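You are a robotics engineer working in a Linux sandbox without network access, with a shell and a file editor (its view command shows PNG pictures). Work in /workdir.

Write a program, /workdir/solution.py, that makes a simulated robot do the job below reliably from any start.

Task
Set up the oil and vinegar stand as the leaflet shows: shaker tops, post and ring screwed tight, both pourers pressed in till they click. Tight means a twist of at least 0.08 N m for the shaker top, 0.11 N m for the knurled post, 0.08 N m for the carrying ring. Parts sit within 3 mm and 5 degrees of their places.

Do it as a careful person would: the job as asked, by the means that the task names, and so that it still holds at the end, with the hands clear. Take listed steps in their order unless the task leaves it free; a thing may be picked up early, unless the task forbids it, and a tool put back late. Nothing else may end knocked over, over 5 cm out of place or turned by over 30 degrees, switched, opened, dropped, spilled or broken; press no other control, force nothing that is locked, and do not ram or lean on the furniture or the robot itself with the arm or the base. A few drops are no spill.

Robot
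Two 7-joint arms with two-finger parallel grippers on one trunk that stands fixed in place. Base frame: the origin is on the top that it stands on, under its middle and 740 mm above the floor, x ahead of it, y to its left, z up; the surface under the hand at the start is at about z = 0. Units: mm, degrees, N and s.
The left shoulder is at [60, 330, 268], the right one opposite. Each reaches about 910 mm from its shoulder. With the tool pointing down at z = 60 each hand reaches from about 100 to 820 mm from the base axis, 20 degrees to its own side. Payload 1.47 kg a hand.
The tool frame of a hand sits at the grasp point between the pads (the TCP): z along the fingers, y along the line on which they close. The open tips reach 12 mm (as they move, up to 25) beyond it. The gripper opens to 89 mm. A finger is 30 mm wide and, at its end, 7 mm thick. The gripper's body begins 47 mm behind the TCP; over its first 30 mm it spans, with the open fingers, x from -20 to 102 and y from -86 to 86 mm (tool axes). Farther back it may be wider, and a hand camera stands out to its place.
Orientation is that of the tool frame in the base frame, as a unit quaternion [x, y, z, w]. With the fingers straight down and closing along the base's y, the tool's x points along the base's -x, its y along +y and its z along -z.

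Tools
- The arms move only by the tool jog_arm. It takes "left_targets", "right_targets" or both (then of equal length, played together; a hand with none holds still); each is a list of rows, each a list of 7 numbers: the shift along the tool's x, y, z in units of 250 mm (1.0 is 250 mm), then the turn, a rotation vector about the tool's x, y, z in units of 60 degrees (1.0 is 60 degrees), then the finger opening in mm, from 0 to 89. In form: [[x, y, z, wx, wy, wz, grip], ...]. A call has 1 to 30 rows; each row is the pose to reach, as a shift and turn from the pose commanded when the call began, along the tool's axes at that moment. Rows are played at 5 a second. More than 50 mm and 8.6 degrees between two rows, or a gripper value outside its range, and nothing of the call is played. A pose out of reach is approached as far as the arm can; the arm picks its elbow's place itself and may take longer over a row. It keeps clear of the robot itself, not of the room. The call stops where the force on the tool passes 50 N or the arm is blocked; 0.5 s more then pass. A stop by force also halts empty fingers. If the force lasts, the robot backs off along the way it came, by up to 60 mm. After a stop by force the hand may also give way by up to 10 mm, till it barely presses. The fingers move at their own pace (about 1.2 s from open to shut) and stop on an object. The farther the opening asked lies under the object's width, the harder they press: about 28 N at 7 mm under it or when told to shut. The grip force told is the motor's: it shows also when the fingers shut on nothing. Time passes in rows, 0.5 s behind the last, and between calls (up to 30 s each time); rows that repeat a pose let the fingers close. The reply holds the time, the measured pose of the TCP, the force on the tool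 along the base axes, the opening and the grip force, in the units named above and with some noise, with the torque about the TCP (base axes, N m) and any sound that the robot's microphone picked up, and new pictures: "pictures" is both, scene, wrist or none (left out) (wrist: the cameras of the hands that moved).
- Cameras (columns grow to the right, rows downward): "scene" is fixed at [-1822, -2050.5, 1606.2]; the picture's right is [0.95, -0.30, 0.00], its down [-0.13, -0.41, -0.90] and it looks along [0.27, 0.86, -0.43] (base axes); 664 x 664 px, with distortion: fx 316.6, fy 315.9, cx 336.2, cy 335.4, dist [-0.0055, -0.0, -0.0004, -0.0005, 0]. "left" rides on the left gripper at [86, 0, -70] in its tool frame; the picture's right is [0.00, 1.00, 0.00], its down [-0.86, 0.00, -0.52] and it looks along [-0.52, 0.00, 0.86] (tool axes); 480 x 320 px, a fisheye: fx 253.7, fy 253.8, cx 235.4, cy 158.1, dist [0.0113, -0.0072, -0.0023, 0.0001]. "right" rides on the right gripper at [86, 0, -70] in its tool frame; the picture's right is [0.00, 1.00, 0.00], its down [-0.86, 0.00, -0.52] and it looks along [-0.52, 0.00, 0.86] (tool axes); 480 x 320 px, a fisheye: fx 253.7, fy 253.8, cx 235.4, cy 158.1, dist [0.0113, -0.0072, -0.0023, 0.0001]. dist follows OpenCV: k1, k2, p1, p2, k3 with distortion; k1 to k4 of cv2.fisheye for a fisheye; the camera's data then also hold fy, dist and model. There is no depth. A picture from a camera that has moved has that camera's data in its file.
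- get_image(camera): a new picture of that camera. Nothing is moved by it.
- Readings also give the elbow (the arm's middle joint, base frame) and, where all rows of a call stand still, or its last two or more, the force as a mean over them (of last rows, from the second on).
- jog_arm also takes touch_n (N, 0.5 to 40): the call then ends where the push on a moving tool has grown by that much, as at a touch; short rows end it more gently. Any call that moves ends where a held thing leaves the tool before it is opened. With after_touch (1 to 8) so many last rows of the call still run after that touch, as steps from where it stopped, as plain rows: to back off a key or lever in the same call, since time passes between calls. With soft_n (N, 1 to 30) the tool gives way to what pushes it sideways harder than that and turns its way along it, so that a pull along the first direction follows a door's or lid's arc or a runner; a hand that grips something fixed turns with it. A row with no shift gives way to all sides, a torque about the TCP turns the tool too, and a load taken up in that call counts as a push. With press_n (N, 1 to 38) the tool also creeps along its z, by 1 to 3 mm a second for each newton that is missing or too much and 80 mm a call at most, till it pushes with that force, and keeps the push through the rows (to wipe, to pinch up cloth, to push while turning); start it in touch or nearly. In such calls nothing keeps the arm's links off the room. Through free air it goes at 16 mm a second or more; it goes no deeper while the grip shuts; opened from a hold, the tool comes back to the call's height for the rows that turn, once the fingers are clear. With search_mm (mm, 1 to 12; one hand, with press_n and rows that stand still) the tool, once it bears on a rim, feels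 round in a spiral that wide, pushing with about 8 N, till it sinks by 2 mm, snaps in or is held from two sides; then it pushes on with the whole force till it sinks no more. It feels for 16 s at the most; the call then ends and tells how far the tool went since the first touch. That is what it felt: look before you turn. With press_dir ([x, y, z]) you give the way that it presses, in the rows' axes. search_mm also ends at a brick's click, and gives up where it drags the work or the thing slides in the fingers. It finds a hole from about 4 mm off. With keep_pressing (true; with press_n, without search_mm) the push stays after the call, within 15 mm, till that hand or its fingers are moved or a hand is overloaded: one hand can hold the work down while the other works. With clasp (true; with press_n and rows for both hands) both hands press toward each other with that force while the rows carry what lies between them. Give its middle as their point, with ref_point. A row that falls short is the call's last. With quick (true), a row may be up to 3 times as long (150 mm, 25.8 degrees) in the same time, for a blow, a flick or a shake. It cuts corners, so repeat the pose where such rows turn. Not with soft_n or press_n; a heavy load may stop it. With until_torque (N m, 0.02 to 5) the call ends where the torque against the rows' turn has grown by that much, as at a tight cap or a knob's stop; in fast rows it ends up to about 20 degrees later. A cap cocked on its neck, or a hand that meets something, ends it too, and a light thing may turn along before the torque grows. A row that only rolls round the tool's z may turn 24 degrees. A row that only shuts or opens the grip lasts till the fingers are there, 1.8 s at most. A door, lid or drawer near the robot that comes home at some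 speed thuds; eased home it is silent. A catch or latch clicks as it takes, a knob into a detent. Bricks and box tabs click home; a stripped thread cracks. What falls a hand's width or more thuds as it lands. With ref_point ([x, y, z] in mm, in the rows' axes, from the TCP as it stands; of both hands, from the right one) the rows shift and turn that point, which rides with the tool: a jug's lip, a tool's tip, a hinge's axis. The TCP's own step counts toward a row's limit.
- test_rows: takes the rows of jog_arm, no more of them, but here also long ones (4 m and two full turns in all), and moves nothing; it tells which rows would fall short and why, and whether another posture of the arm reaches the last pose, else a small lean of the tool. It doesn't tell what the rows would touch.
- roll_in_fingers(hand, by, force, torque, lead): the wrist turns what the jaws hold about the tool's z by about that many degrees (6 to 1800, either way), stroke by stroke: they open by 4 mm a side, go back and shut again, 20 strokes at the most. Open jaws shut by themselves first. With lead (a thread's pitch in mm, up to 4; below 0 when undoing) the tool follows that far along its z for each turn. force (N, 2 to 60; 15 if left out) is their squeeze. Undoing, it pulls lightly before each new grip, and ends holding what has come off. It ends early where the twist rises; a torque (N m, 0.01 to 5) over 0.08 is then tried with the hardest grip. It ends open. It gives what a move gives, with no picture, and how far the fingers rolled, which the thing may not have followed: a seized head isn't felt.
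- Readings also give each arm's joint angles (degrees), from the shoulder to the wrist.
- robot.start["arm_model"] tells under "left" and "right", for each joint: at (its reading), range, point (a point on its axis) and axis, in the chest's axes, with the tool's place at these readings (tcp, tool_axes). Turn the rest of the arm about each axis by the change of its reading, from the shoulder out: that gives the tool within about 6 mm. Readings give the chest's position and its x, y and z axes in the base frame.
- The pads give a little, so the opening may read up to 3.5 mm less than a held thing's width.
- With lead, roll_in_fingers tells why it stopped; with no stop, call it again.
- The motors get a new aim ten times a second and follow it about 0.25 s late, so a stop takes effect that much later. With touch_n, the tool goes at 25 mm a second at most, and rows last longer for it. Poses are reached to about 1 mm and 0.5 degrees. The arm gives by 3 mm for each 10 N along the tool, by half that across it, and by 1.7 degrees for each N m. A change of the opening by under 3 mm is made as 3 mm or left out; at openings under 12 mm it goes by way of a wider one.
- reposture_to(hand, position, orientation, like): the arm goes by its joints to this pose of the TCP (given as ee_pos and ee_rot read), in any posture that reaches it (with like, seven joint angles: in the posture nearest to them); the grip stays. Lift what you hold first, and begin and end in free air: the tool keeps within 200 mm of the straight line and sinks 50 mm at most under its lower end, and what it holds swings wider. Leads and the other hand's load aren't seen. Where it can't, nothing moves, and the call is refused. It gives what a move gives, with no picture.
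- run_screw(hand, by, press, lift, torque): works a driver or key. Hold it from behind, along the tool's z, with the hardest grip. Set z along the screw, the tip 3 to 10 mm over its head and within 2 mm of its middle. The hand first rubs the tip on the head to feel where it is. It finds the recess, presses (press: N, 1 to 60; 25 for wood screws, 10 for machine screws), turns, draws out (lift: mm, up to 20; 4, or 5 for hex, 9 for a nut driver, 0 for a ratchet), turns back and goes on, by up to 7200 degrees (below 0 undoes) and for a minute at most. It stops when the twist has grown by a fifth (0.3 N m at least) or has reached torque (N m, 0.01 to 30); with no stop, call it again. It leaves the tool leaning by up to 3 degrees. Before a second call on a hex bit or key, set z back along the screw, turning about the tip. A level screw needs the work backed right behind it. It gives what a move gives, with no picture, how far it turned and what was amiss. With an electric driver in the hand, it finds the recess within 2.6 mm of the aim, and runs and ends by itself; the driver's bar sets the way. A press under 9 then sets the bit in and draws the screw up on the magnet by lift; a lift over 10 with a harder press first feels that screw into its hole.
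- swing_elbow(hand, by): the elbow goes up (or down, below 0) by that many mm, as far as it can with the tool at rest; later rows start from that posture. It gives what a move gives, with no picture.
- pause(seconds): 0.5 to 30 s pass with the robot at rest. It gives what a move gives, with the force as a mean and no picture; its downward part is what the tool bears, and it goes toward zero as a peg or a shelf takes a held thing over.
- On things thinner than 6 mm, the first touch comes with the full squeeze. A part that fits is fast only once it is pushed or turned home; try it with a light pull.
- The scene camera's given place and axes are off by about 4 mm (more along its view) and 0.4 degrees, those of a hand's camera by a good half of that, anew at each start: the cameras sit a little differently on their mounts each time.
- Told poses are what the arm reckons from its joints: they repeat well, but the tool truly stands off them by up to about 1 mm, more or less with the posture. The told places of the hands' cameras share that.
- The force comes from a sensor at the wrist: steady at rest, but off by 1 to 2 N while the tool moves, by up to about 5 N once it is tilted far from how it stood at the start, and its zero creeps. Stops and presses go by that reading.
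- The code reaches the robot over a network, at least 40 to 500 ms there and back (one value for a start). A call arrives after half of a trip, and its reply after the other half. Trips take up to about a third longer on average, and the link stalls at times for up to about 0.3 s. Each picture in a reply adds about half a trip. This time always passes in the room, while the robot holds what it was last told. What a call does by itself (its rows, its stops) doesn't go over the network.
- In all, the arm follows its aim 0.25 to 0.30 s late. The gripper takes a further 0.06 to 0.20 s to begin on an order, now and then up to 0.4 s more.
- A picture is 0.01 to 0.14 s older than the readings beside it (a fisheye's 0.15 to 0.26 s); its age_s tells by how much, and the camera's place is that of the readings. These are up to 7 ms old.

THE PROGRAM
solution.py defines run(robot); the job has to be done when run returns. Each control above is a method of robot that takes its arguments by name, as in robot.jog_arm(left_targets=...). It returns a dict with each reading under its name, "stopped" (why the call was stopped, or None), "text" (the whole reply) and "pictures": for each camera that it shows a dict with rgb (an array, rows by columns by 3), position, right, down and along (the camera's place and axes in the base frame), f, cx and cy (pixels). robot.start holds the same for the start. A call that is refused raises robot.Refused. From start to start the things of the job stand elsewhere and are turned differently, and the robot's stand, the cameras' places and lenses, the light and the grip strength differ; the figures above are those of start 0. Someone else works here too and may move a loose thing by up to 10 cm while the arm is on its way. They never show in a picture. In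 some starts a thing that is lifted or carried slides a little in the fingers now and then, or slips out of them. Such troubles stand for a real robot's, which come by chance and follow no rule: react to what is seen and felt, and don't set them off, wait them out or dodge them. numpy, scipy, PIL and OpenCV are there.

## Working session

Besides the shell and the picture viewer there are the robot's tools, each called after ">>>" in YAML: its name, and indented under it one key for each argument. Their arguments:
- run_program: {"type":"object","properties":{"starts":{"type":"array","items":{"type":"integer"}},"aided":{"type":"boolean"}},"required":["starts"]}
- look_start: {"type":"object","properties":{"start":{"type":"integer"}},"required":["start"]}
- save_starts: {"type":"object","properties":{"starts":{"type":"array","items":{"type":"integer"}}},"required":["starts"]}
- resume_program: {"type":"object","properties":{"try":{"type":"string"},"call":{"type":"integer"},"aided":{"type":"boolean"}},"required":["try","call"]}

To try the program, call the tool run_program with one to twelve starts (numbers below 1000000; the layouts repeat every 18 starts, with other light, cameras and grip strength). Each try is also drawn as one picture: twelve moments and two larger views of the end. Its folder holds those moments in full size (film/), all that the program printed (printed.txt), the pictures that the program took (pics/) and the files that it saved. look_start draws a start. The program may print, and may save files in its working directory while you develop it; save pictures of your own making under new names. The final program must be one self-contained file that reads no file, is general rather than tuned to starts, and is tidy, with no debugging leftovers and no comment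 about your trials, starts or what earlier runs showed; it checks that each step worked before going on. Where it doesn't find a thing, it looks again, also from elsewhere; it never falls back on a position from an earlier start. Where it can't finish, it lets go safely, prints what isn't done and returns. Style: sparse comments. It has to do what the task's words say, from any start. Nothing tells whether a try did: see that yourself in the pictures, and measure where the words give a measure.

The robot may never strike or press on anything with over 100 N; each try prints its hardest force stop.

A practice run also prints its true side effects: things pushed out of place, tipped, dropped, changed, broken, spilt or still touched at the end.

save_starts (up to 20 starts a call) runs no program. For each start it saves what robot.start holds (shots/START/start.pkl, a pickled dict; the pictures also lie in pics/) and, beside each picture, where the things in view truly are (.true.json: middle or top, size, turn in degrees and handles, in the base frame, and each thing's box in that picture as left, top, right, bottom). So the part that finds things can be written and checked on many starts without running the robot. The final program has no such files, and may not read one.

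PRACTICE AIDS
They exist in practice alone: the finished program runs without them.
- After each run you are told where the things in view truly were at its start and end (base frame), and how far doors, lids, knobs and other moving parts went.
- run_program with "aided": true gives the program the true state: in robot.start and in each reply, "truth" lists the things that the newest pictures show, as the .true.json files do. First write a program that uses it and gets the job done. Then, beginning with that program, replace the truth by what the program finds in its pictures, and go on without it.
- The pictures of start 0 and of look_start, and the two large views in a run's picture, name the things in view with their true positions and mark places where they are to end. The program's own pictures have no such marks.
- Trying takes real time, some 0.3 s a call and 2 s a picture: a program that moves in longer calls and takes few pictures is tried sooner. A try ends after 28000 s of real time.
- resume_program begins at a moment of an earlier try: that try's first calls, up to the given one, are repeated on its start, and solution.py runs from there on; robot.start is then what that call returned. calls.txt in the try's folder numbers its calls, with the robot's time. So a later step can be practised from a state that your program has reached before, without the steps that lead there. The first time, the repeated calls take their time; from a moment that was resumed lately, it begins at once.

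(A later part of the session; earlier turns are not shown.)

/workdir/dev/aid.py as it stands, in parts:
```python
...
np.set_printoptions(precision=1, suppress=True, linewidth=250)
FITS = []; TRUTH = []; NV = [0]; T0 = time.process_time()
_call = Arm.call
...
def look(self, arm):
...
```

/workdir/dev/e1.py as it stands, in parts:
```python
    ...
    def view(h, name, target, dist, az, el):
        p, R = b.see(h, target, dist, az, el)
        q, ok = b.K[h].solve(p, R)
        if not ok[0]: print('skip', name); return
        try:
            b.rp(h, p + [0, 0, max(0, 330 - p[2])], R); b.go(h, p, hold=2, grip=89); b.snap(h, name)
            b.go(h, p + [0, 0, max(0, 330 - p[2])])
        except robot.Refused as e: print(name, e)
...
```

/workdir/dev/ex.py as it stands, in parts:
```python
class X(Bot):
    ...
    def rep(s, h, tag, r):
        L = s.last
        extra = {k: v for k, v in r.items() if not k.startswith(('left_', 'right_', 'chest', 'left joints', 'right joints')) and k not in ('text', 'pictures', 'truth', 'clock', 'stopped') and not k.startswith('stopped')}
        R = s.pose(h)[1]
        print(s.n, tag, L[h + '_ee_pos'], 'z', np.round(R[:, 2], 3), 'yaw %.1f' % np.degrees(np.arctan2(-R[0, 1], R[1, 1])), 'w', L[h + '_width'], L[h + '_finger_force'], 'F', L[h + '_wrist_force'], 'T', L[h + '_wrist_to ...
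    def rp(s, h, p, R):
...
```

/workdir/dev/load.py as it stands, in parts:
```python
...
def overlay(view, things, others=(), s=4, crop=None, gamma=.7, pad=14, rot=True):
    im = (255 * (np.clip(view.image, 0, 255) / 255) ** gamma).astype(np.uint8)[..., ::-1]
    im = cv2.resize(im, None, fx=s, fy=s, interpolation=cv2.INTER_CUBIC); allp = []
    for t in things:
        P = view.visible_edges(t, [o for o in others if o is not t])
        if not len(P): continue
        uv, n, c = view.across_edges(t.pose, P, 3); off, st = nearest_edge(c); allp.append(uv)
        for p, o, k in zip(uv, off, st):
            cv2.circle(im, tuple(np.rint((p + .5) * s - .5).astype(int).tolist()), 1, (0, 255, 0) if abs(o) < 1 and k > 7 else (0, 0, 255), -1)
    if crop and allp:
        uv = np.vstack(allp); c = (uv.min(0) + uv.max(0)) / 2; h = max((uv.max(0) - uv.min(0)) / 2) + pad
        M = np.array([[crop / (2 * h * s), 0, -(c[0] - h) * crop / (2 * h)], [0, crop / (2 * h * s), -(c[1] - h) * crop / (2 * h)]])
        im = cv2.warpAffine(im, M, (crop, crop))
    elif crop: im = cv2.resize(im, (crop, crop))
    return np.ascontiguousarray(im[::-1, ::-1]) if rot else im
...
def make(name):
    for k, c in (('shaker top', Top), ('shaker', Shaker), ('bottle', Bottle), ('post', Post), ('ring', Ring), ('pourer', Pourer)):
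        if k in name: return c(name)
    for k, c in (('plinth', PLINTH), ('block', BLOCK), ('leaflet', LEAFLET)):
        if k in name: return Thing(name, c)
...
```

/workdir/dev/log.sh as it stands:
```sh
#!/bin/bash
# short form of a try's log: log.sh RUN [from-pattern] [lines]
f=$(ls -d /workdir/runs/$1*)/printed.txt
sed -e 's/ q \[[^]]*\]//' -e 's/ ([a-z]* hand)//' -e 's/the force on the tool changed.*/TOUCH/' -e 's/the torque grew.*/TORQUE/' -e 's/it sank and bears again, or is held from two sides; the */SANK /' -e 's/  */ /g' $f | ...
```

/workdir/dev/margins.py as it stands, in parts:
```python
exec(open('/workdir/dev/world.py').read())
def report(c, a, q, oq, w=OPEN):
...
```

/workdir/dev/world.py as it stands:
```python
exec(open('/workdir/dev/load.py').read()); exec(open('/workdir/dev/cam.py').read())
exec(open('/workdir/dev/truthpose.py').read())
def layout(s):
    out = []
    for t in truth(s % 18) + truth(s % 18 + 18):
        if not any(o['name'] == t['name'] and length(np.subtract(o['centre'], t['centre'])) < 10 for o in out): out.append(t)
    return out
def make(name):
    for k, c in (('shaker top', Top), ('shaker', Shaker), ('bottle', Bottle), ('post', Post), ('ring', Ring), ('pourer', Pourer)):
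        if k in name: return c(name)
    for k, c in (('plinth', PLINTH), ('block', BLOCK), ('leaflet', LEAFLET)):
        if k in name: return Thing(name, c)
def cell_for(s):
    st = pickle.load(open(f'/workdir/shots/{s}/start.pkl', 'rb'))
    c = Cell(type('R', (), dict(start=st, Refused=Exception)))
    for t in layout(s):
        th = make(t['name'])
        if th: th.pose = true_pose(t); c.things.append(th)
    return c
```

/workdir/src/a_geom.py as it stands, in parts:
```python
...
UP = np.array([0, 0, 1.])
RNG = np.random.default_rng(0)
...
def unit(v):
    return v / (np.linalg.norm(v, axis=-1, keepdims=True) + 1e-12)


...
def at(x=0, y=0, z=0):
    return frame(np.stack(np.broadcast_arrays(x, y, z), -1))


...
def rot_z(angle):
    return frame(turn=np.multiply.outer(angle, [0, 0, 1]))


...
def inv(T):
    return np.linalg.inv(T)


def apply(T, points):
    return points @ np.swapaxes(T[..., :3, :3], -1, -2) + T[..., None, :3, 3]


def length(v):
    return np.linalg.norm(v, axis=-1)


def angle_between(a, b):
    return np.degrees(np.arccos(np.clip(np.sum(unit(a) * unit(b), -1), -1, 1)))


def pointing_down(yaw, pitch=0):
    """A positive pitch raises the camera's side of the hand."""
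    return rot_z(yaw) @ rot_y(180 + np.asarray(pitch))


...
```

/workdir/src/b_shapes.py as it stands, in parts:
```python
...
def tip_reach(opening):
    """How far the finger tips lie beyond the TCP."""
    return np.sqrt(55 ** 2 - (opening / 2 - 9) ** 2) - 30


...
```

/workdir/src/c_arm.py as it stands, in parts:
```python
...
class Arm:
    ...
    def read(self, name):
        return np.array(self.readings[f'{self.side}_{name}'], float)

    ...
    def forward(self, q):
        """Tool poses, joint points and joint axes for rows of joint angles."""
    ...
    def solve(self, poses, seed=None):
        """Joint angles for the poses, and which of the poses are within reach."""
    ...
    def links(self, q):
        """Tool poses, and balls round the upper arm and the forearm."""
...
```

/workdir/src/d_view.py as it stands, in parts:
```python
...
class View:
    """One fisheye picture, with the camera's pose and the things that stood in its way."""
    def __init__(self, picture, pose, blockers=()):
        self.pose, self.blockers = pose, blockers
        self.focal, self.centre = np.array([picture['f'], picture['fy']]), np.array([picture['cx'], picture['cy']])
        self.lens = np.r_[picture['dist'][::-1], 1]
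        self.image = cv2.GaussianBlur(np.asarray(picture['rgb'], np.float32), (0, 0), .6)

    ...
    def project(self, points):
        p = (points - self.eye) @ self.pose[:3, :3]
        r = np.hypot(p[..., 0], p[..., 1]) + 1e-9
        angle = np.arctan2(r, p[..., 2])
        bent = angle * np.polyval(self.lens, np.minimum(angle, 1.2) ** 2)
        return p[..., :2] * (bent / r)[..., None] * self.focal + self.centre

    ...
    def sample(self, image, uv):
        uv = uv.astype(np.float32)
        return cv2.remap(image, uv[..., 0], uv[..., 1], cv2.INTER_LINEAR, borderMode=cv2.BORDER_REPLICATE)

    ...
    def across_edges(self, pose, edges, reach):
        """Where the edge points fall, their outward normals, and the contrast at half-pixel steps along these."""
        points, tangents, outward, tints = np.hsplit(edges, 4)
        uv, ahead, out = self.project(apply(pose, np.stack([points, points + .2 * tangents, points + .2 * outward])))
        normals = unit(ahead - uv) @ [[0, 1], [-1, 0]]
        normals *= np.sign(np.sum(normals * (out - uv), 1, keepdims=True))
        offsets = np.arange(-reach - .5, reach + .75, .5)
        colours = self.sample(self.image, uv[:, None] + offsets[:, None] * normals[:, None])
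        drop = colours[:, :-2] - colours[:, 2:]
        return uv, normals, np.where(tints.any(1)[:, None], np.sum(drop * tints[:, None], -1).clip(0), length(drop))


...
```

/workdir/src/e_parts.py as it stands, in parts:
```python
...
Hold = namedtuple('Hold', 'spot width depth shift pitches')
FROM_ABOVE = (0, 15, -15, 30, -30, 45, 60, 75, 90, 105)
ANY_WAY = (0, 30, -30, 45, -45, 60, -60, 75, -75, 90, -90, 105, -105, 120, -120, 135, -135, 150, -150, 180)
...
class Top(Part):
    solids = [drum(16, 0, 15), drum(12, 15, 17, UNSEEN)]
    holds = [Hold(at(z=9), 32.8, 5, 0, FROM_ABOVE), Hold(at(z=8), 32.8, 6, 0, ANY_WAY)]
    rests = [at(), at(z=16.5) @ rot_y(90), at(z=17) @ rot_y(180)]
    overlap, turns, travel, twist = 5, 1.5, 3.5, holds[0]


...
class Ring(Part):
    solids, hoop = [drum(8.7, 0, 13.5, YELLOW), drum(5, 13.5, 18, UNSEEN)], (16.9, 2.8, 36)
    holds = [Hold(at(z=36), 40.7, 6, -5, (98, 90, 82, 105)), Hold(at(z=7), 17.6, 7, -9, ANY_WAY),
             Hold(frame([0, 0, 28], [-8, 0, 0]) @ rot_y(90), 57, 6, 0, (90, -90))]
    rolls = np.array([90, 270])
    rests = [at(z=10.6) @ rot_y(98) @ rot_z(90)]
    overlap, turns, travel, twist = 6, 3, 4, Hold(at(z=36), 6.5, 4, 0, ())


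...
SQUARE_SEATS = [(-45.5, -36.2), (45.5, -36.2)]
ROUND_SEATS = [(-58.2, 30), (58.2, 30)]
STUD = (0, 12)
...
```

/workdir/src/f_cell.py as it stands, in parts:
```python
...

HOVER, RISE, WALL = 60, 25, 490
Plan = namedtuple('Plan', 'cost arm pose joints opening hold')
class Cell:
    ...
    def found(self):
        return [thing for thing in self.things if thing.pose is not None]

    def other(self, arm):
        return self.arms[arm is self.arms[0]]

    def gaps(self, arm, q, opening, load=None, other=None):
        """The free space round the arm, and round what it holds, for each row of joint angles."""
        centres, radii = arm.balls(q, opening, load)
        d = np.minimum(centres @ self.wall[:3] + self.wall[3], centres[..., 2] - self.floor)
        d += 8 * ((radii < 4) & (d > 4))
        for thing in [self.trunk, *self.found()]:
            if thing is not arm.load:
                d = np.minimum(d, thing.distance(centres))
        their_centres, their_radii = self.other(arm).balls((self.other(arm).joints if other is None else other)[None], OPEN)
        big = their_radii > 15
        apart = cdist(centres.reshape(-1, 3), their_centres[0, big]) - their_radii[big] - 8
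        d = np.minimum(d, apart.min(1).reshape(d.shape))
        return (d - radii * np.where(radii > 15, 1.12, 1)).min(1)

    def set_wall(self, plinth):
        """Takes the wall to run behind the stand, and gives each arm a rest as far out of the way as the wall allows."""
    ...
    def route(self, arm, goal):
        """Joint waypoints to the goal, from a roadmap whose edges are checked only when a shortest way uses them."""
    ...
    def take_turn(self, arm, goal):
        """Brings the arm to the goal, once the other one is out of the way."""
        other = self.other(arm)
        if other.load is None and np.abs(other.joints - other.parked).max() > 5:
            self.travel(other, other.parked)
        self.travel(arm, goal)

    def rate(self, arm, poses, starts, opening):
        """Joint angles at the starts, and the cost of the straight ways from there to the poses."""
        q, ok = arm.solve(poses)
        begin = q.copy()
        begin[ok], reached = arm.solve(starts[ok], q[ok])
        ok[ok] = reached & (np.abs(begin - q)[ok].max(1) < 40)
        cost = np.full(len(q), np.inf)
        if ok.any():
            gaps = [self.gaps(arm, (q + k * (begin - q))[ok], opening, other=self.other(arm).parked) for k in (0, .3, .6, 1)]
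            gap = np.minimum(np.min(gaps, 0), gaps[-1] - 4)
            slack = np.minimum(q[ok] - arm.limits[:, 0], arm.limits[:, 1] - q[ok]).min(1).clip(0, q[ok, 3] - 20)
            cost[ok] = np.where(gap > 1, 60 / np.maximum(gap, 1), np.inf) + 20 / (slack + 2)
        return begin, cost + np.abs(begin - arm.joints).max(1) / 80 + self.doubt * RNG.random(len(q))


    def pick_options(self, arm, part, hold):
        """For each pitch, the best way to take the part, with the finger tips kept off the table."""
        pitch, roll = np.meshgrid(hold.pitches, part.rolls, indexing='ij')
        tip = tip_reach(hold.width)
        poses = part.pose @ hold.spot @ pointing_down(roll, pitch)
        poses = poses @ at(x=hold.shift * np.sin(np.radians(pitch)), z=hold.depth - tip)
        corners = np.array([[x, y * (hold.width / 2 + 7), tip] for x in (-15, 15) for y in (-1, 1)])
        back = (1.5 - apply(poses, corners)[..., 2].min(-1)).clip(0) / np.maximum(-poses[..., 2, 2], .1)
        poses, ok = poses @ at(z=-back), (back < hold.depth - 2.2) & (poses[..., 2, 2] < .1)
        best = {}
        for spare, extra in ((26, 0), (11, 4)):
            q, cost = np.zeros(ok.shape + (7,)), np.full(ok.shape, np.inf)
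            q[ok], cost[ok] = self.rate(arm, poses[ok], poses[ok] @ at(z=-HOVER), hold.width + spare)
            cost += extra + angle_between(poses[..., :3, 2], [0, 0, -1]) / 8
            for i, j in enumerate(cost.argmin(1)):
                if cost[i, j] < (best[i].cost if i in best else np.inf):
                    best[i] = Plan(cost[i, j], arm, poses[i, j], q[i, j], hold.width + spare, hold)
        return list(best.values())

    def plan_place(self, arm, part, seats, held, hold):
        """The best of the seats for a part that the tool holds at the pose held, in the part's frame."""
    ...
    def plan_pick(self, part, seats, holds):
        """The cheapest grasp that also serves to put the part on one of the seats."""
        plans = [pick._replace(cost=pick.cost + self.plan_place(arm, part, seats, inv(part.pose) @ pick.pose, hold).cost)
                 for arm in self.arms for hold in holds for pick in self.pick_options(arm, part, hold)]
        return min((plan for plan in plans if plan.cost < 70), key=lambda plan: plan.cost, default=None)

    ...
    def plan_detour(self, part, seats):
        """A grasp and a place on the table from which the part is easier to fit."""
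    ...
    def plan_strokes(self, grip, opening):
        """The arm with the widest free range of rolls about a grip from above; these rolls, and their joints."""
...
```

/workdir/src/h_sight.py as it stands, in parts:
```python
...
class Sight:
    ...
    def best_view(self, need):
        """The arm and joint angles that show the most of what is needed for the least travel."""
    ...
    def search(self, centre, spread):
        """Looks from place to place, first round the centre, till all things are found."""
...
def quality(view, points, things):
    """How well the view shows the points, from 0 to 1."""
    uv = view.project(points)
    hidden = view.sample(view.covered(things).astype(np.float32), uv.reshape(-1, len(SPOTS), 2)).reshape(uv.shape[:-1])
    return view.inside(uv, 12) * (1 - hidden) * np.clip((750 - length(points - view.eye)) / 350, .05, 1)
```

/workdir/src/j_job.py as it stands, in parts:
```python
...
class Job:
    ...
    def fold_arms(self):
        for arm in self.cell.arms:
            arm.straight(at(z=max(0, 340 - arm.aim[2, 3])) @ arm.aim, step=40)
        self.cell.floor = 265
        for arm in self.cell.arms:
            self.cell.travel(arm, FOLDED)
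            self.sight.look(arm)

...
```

```bash
cd /workdir && cat > /tmp/pa.py <<'EOF'
MODE = os.environ['MODE']
_init = View.__init__
def init(self, picture, pose, blockers=()):
    _init(self, picture, pose, blockers)
    if 'log' in MODE: self.image = 130 * np.log(self.image + 30)
View.__init__ = init
def across_edges(self, pose, edges, reach):
    points, tangents, outward, tints = np.hsplit(edges, 4)
    uv, ahead, out = self.project(apply(pose, np.stack([points, points + .2 * tangents, points + .2 * outward])))
    normals = unit(ahead - uv) @ [[0, 1], [-1, 0]]
    normals *= np.sign(np.sum(normals * (out - uv), 1, keepdims=True))
    offsets = np.arange(-reach - .5, reach + .75, .5)
    colours = self.sample(self.image, uv[:, None] + offsets[:, None] * normals[:, None])
    drop = colours[:, :-2] - colours[:, 2:]
    t = np.sum(drop * tints[:, None], -1).clip(0); p = length(drop)
    if 'mix' in MODE: t = np.maximum(t, .3 * p)
    if 'plain' in MODE: t = p
    return uv, normals, np.where(tints.any(1)[:, None], t, p)
View.across_edges = across_edges
EOF
for m in mix log logmix plain; do echo == $m; MODE=$m PATCH=/tmp/pa.py python dev/replay.py 024 | grep "post\|ring\b\|all\|plinth br\|top pick\|bottle held" | grep -v "shaker"; done
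```

```text
== mix
bottle held      n  4 support min 0.53 mean 0.60  err mean 0.86 max 1.7  absent mean 0.00 max 0.00
plinth bring     n 16 support min 0.80 mean 0.89  err mean 0.83 max 1.6  absent mean 0.17 max 0.39
post bring       n  3 support min 0.64 mean 0.71  err mean 1.33 max 1.6  absent mean 0.04 max 0.09
post check       n  8 support min 0.58 mean 0.64  err mean 0.74 max 1.3  absent mean 0.11 max 0.20
post held        n  4 support min 0.46 mean 0.56  err mean 1.62 max 2.8  absent mean 0.00 max 0.00
post pick        n  5 support min 0.64 mean 0.68  err mean 0.98 max 1.5  absent mean 0.13 max 0.23
post screw       n  4 support min 0.55 mean 0.58  err mean 0.54 max 0.9  absent mean 0.10 max 0.17
ring check       n  4 support min 0.45 mean 0.61  err mean 1.56 max 2.6  absent mean 0.20 max 0.27
ring held        n  3 support min 0.51 mean 0.53  err mean 0.54 max 0.9  absent mean 0.00 max 0.00
ring pick        n  4 support min 0.77 mean 0.86  err mean 1.02 max 1.8  absent mean 0.06 max 0.11
ring screw       n  2 support min 0.58 mean 0.58  err mean 1.16 max 1.5  absent mean 0.21 max 0.23
top pick         n  8 support min 0.44 mean 0.57  err mean 1.35 max 1.9  absent mean 0.07 max 0.18
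all [0.75 0.97 0.13] 13.197407722473145
== log
bottle held      n  4 support min 0.51 mean 0.63  err mean 0.82 max 1.6  absent mean 0.00 max 0.00
plinth bring     n 16 support min 0.70 mean 0.79  err mean 0.90 max 1.6  absent mean 0.15 max 0.37
post bring       n  3 support min 0.67 mean 0.71  err mean 1.57 max 1.9  absent mean 0.01 max 0.03
post check       n  8 support min 0.58 mean 0.65  err mean 0.60 max 1.5  absent mean 0.05 max 0.14
post held        n  4 support min 0.46 mean 0.56  err mean 1.14 max 1.9  absent mean 0.00 max 0.00
post pick        n  5 support min 0.52 mean 0.63  err mean 0.94 max 1.8  absent mean 0.07 max 0.21
post screw       n  4 support min 0.58 mean 0.62  err mean 0.54 max 0.6  absent mean 0.10 max 0.21
ring check       n  4 support min 0.65 mean 0.73  err mean 1.58 max 2.8  absent mean 0.14 max 0.30
ring held        n  3 support min 0.71 mean 0.71  err mean 0.64 max 0.8  absent mean 0.00 max 0.00
ring pick        n  4 support min 0.63 mean 0.67  err mean 1.27 max 2.6  absent mean 0.01 max 0.03
ring screw       n  2 support min 0.66 mean 0.67  err mean 1.28 max 1.7  absent mean 0.17 max 0.21
top pick         n  8 support min 0.71 mean 0.83  err mean 1.27 max 1.7  absent mean 0.07 max 0.19
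all [0.75 0.97 0.12] 11.524449825286865
== logmix
bottle held      n  4 support min 0.57 mean 0.64  err mean 0.86 max 1.7  absent mean 0.00 max 0.00
plinth bring     n 16 support min 0.71 mean 0.81  err mean 0.96 max 1.6  absent mean 0.17 max 0.39
post bring       n  3 support min 0.77 mean 0.80  err mean 1.49 max 1.8  absent mean 0.06 max 0.10
post check       n  8 support min 0.63 mean 0.74  err mean 0.67 max 1.3  absent mean 0.12 max 0.22
post held        n  4 support min 0.55 mean 0.64  err mean 1.72 max 2.1  absent mean 0.00 max 0.00
post pick        n  5 support min 0.59 mean 0.68  err mean 0.84 max 1.3  absent mean 0.19 max 0.27
post screw       n  4 support min 0.66 mean 0.70  err mean 0.52 max 0.7  absent mean 0.12 max 0.21
ring check       n  4 support min 0.66 mean 0.75  err mean 1.57 max 2.7  absent mean 0.22 max 0.39
ring held        n  3 support min 0.73 mean 0.74  err mean 0.59 max 0.8  absent mean 0.00 max 0.00
ring pick        n  4 support min 0.65 mean 0.72  err mean 1.01 max 1.9  absent mean 0.06 max 0.13
ring screw       n  2 support min 0.77 mean 0.77  err mean 1.11 max 1.4  absent mean 0.21 max 0.25
top pick         n  8 support min 0.71 mean 0.83  err mean 1.25 max 1.9  absent mean 0.08 max 0.19
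all [0.77 0.98 0.14] 11.814513206481934
== plain
bottle held      n  4 support min 0.52 mean 0.60  err mean 0.88 max 1.8  absent mean 0.00 max 0.00
plinth bring     n 16 support min 0.80 mean 0.87  err mean 1.01 max 2.2  absent mean 0.22 max 0.42
post bring       n  3 support min 0.67 mean 0.76  err mean 1.31 max 1.6  absent mean 0.09 max 0.15
post check       n  8 support min 0.67 mean 0.73  err mean 0.77 max 1.4  absent mean 0.26 max 0.39
post held        n  4 support min 0.63 mean 0.68  err mean 1.64 max 2.9  absent mean 0.00 max 0.00
post pick        n  5 support min 0.74 mean 0.76  err mean 1.01 max 1.4  absent mean 0.21 max 0.33
post screw       n  4 support min 0.65 mean 0.70  err mean 0.46 max 0.7  absent mean 0.24 max 0.50
ring check       n  4 support min 0.45 mean 0.60  err mean 1.86 max 2.6  absent mean 0.27 max 0.38
ring held        n  3 support min 0.56 mean 0.61  err mean 0.74 max 1.2  absent mean 0.00 max 0.00
ring pick        n  4 support min 0.55 mean 0.63  err mean 1.00 max 1.5  absent mean 0.06 max 0.13
ring screw       n  2 support min 0.65 mean 0.69  err mean 0.85 max 1.3  absent mean 0.37 max 0.39
top pick         n  8 support min 0.44 mean 0.58  err mean 1.32 max 1.9  absent mean 0.07 max 0.19
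all [0.75 1.02 0.16] 11.239696741104126
```

```bash
cd /workdir && python - <<'EOF'
p='src/d_view.py'; s=open(p).read()
s=s.replace("self.image = cv2.GaussianBlur(np.asarray(picture['rgb'], np.float32), (0, 0), .6)","self.image = 130 * np.log(cv2.GaussianBlur(np.asarray(picture['rgb'], np.float32), (0, 0), .6) + 30)")
s=s.replace("""        return uv, normals, np.where(tints.any(1)[:, None], np.sum(drop * tints[:, None], -1).clip(0), length(drop))
""","""        plain = np.where(tints.any(1), .3, 1)[:, None] * length(drop)
        return uv, normals, np.maximum(np.sum(drop * tints[:, None], -1), plain)
""")
open(p,'w').write(s)
p='dev/load.py'; s=open(p).read()
s=s.replace("np.clip(view.image, 0, 255)","np.clip(np.exp(view.image / 130) - 30, 0, 255)"); open(p,'w').write(s)
EOF
cat > dev/survey.py <<'EOF'

def run(robot):
    job = Job(robot); job.fold_arms(); cell, sight = job.cell, job.sight
    sight.search(*job.lost_at)
    need = np.exp(-(length(SPOTS - [300, 0, 0]) / 300) ** 2 / 2)
    while NV[0] < 11:
        arm, joints = sight.best_view(need)
        try: cell.take_turn(arm, joints)
        except Trouble as t: print(t); continue
        v = sight.look(arm); need *= 1 - .8 * quality(v, SPOTS, [*v.blockers, *cell.found()])
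EOF
python - <<'EOF'
p='/workdir/dev/aid.py'; s=open(p).read()
s=s.replace("FITS = []; TRUTH","""import builtins
LOG = open('log.txt', 'w')
def print(*a, **k):
    builtins.print(*a, file=LOG, flush=True)
    if not str(a[0]).startswith((' ', 'VIEW', 'screwed')): builtins.print(NV[0], *[str(x)[-700:] for x in a])
FITS = []; TRUTH""")
open(p,'w').write(s)
EOF
sed -i 's#/printed.txt#/log.txt#' dev/log.sh; python - <<'EOF'
p='/workdir/src/f_cell.py'; s=open(p).read()
old=s[s.index("        their_centres, their_radii ="):s.index("        return (d - radii")]
new='''        theirs = self.other(arm).links((self.other(arm).joints if other is None else other)[None])
        axis = np.vstack([theirs[1][0], self.other(arm).points[1], apply(theirs[0], UP * [[0], [-90], [-170]])[0]])
        d = np.minimum(d, cdist(centres.reshape(-1, 3), axis).min(1).reshape(d.shape) - APART)
'''
s=s.replace(old,new).replace("HOVER, RISE, WALL = 60, 25, 490","HOVER, RISE, WALL, APART = 60, 25, 490, 128")
open(p,'w').write(s)
EOF
cat > dev/feas.py <<'EOF'
exec(open('/workdir/dev/world.py').read())
for s in map(int, sys.argv[1:]):
    c = cell_for(s); N = lambda k: [t for t in c.things if k in t.name]
    pl = N('plinth')[0]; P = pl.pose
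    def setq(a, q): c.readings[a.side + '_joint angles'] = list(q); T = a.forward(np.array([q]))[0][0]; c.readings[a.side + '_ee_pos'] = T[:3, 3]; c.readings[a.side + '_ee_rot'] = Rotation.from_matrix(T[:3, :3]).as_quat()
    c.set_wall(P)
    for a in c.arms: setq(a, a.parked)
    tops, pours = N('shaker top'), N('pourer')
    steps = [(N('salt'), at(*SQUARE_SEATS[0], 20)), (N('pepper'), at(*SQUARE_SEATS[1], 20)), (tops[:1], at(*SQUARE_SEATS[0], 68)), (tops[1:], at(*SQUARE_SEATS[1], 68)),
             (N('post'), at(*STUD, 20)), (N('ring'), at(*STUD, 150)), (N('oil'), at(*ROUND_SEATS[0], 20)), (N('vinegar'), at(*ROUND_SEATS[1], 20)),
             (pours[:1], at(*ROUND_SEATS[0], 120)), (pours[1:], at(*ROUND_SEATS[1], 120))]
    line = f'{s} {[a.parked[:2].astype(int).tolist() for a in c.arms]}'
    for parts, seat in steps:
        if not parts: line += ' | -'; continue
        part = parts[0]; seat = P @ seat; t0 = time.time()
        seats = seat @ rot_z(part.spins); msg = ''
        for leg in range(3):
            plan, goal = c.plan_pick(part, seats, part.holds[:1]), seats; a = c.arms[0]
            try:
                if plan is None: plan, goal = c.plan_detour(part, seats); msg += f' {part.name} DETOUR hold {[h is plan.hold for h in part.holds].index(True)}'
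                a = plan.arm; o = c.other(a); setq(o, o.parked); c.readings[a.side + '_width'] = plan.opening; held = inv(part.pose) @ plan.pose
                msg += f' {a.side[0]}{plan.cost:.0f}'
                c.route(a, plan.joints); setq(a, a.solve(at(z=25) @ plan.pose, plan.joints)[0][0]); a.load = part; part.host = a; part.local = inv(held); c.readings[a.side + '_width'] = plan.hold.width
                pp = c.plan_place(a, part, goal, held, plan.hold); c.route(a, pp.joints)
                a.load = part.host = None; part.pose = pp.pose @ inv(held); setq(a, a.solve(pp.pose @ at(z=-60), pp.joints)[0][0])
            except Trouble as e: msg += f' {part.name} FAIL {e}'; a.load = part.host = None; setq(a, a.parked); break
            if goal is seats: break
        part.pose = seat
        if part.turns:
            h = part.twist; r = c.plan_strokes(seat @ h.spot @ pointing_down(0) @ at(z=h.depth - tip_reach(h.width)), 56 if isinstance(part, Ring) else h.width + 12)
            msg += f'/{r[1][-1] - r[1][0]:.0f}'
        line += ' |' + msg
    print(line, flush=True)
EOF
python dev/feas.py 0 1 2 3 4 5 6 7 8 > /tmp/f1 2>&1 & python dev/feas.py 9 10 11 12 13 14 15 16 17 > /tmp/f2 2>&1; wait; cat /tmp/f1 /tmp/f2
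```

```text
0 [[-20, -14], [-40, -14]] | r13 | l13 | l16/336 | shaker top FAIL no way to take hold of the shaker top/336 | l8/336 | l18/336 | r12 | r11 | l24 | pourer FAIL no way to take hold of the pourer
1 [[-20, -45], [-60, -14]] | l13 | l13 | l13/336 | r15/336 | r8/336 | l19/336 | r14 | r11 | r21 | r21
2 [[-30, -14], [0, -14]] | r12 | l16 | r14/336 | r16/336 | l9/336 | l12/336 | r11 | r12 | l22 | r18
3 [[-40, -14], [-20, -14]] | r12 | r11 | l17/336 | l16/336 | l7/336 | l18/336 | r11 | l11 | r18 | r20
4 [[0, -45], [-60, -14]] | l16 | l11 | l15/336 | l13/336 | l7/336 | r17/336 | l13 | r13 | r21 | r16
5 [[-10, -45], [-60, -14]] | l12 | r13 | r13/336 | l14/336 | r9/336 | r17/336 | l12 | l11 | r19 | r19
6 [[-20, -45], [-60, -14]] | l16 | l13 | l16/336 | l13/336 | l7/336 | r17/336 | r12 | l11 | r22 | r20
7 [[-60, -45], [-40, -14]] | l14 | l12 | l13/336 | l15/336 | l7/336 | r16/336 | r12 | l13 | l19 | r18
8 [[-60, -45], [-40, -14]] | r16 | l14 | l13/336 | r15/336 | r7/336 | l18/336 | l13 | l11 | r31 | l36
9 [[-10, -45], [-60, -14]] | l12 | l11 | l13/336 | r15/336 | r7/336 | r16/336 | r12 | r11 | r18 | r20
10 [[-20, -14], [-40, -14]] | r13 | r11 | shaker top FAIL no way to take hold of the shaker top/336 | r14/336 | l9/336 | l17/336 | r12 | r11 | r22 | r18
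11 [[-60, -45], [-40, -14]] | r16 | l16 | r15/336 | l15/336 | l7/336 | l25/336 | l13 | l16 | r20 | r21
12 [[-20, -45], [-60, -14]] | l12 | l22 | r15/336 | r15/336 | r7/336 | r16/336 | l12 | l11 | r18 | r20
13 [[-90, -45], [-40, -14]] | l15 | l20 | l13/336 | l13/336 | l7/336 | r21/336 | l14 | - | r20 | r21
14 [[0, -45], [-70, -14]] | l18 | l11 | r16/336 | r13/336 | r7/336 | carrying ring DETOUR hold 2 r16 r16/336 | r11 | r12 | r17 | r18
15 [[-60, -45], [-40, -14]] | r13 | r15 | r14/336 | r15/336 | r7/336 | r15/336 | r12 | r12 | r21 | l27
16 [[-30, -14], [0, -14]] | r16 | r15 | r12/336 | l14/336 | l7/336 | l11/336 | r12 | r11 | r19 | l18
17 [[0, -45], [-70, -14]] | l17 | l11 | l16/336 | l13/336 | l7/336 | r19/336 | l11 | l11 | l21 | r18
```

```bash
cd /workdir && grep -A9 "180. -341.   88" runs/024_start0/printed.txt | tail -9 | cut -c1-140; python - <<'EOF'
p='/workdir/src/f_cell.py'; s=open(p).read()
old=s[s.index("        pitch, roll = np.meshgrid"):s.index("        corners = np.array")]
new='''        slides = [0] if hold is part.holds[0] else [0, -10, 10]
        pitch, slide, roll = (a.reshape(-1, len(part.rolls)) for a in np.meshgrid(hold.pitches, slides, part.rolls))
        tip = tip_reach(hold.width)
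        poses = part.pose @ hold.spot @ pointing_down(roll, pitch)
        poses = poses @ at(x=slide + hold.shift * np.sin(np.radians(pitch)), z=hold.depth - tip)
'''
s=s.replace(old,new).replace("cost += extra + angle_between(poses[..., :3, 2], [0, 0, -1]) / 8","cost += extra + np.abs(slide) / 3 + angle_between(poses[..., :3, 2], -UP) / 8")
s=s.replace("        return begin, cost + np.abs(begin - arm.joints).max(1) / 80 + self.doubt * RNG.random(len(q))\n\n\n","        return begin, cost + np.abs(begin - arm.joints).max(1) / 80 + self.doubt * RNG.random(len(q))\n\n")
open(p,'w').write(s)
p='/workdir/src/e_parts.py'; s=open(p).read()
s=s.replace("Hold(at(z=9), 32.8, 5, 0, FROM_ABOVE)","Hold(at(z=9), 32.8, 5, 14, FROM_ABOVE)").replace("Hold(at(z=7), 17.6, 7, -9, ANY_WAY)","Hold(at(z=7), 17.6, 7, 0, ANY_WAY)")
open(p,'w').write(s)
EOF
time python dev/feas.py 0 10 14
```

```text
reposture_to was refused: it found no way there; nothing moved
  183 l jog1  [ 258.5 -196.   159.4] q [ 62  21   7 101   2  58  -4] w 58.4 F [ 0.2 -0.3  0. ] Tz 0.00  
  185 l rep  [ 200.  -336.7   87. ] q [74 54 -1 61 17 68 78] w 58.4 F [ 0.  -0.4  0.2] Tz -0.02  
VIEW 22 pick left cpu 5
    fit shaker top 0.66 moved [1.5 0.1 0. ] [0. 0. 0.] truth [180.0, -341.0, 9.0] -79.0 0 err [ 1.5  0.1 -0.5]
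  188 l jog1  [ 198.  -337.6   71.8] q [74 54  0 62 17 66 78] w 58.4 F [-0.1  0.1  0.3] Tz 0.00  
  190 l jog9 {'touch_n': 7} [ 186.9 -340.    29. ] q [71 58  7 63 10 61 80] w 58.4 F [-0.1 -0.3  0.6] Tz -0.01  
  192 l jog1  [ 187.  -339.9   28.9] q [71 58  7 63 10 61 80] w 32.8 F [-0.2 -0.4  0.4] Tz -0.02  
  194 l jog7  [ 186.7 -339.9   53.7] q [71 56  7 63 10 63 81] w 32.8 F [ 0.  -0.2 -0.1] Tz -0.02  
0 [[-20, -14], [-40, -14]] | r13 | l13 | l16/336 | l17/336 | l7/336 | l18/336 | r12 | r11 | l24 | pourer DETOUR hold 1 r25 l24
10 [[-20, -14], [-40, -14]] | r13 | r11 | l23/336 | l13/336 | l7/336 | l17/336 | r12 | r11 | r22 | r18
14 [[0, -45], [-70, -14]] | l18 | l11 | r16/336 | r13/336 | r7/336 | carrying ring DETOUR hold 2 r15 r16/336 | r11 | r12 | r17 | r18
real	0m17.802s
user	0m17.783s
sys	0m0.188s
```

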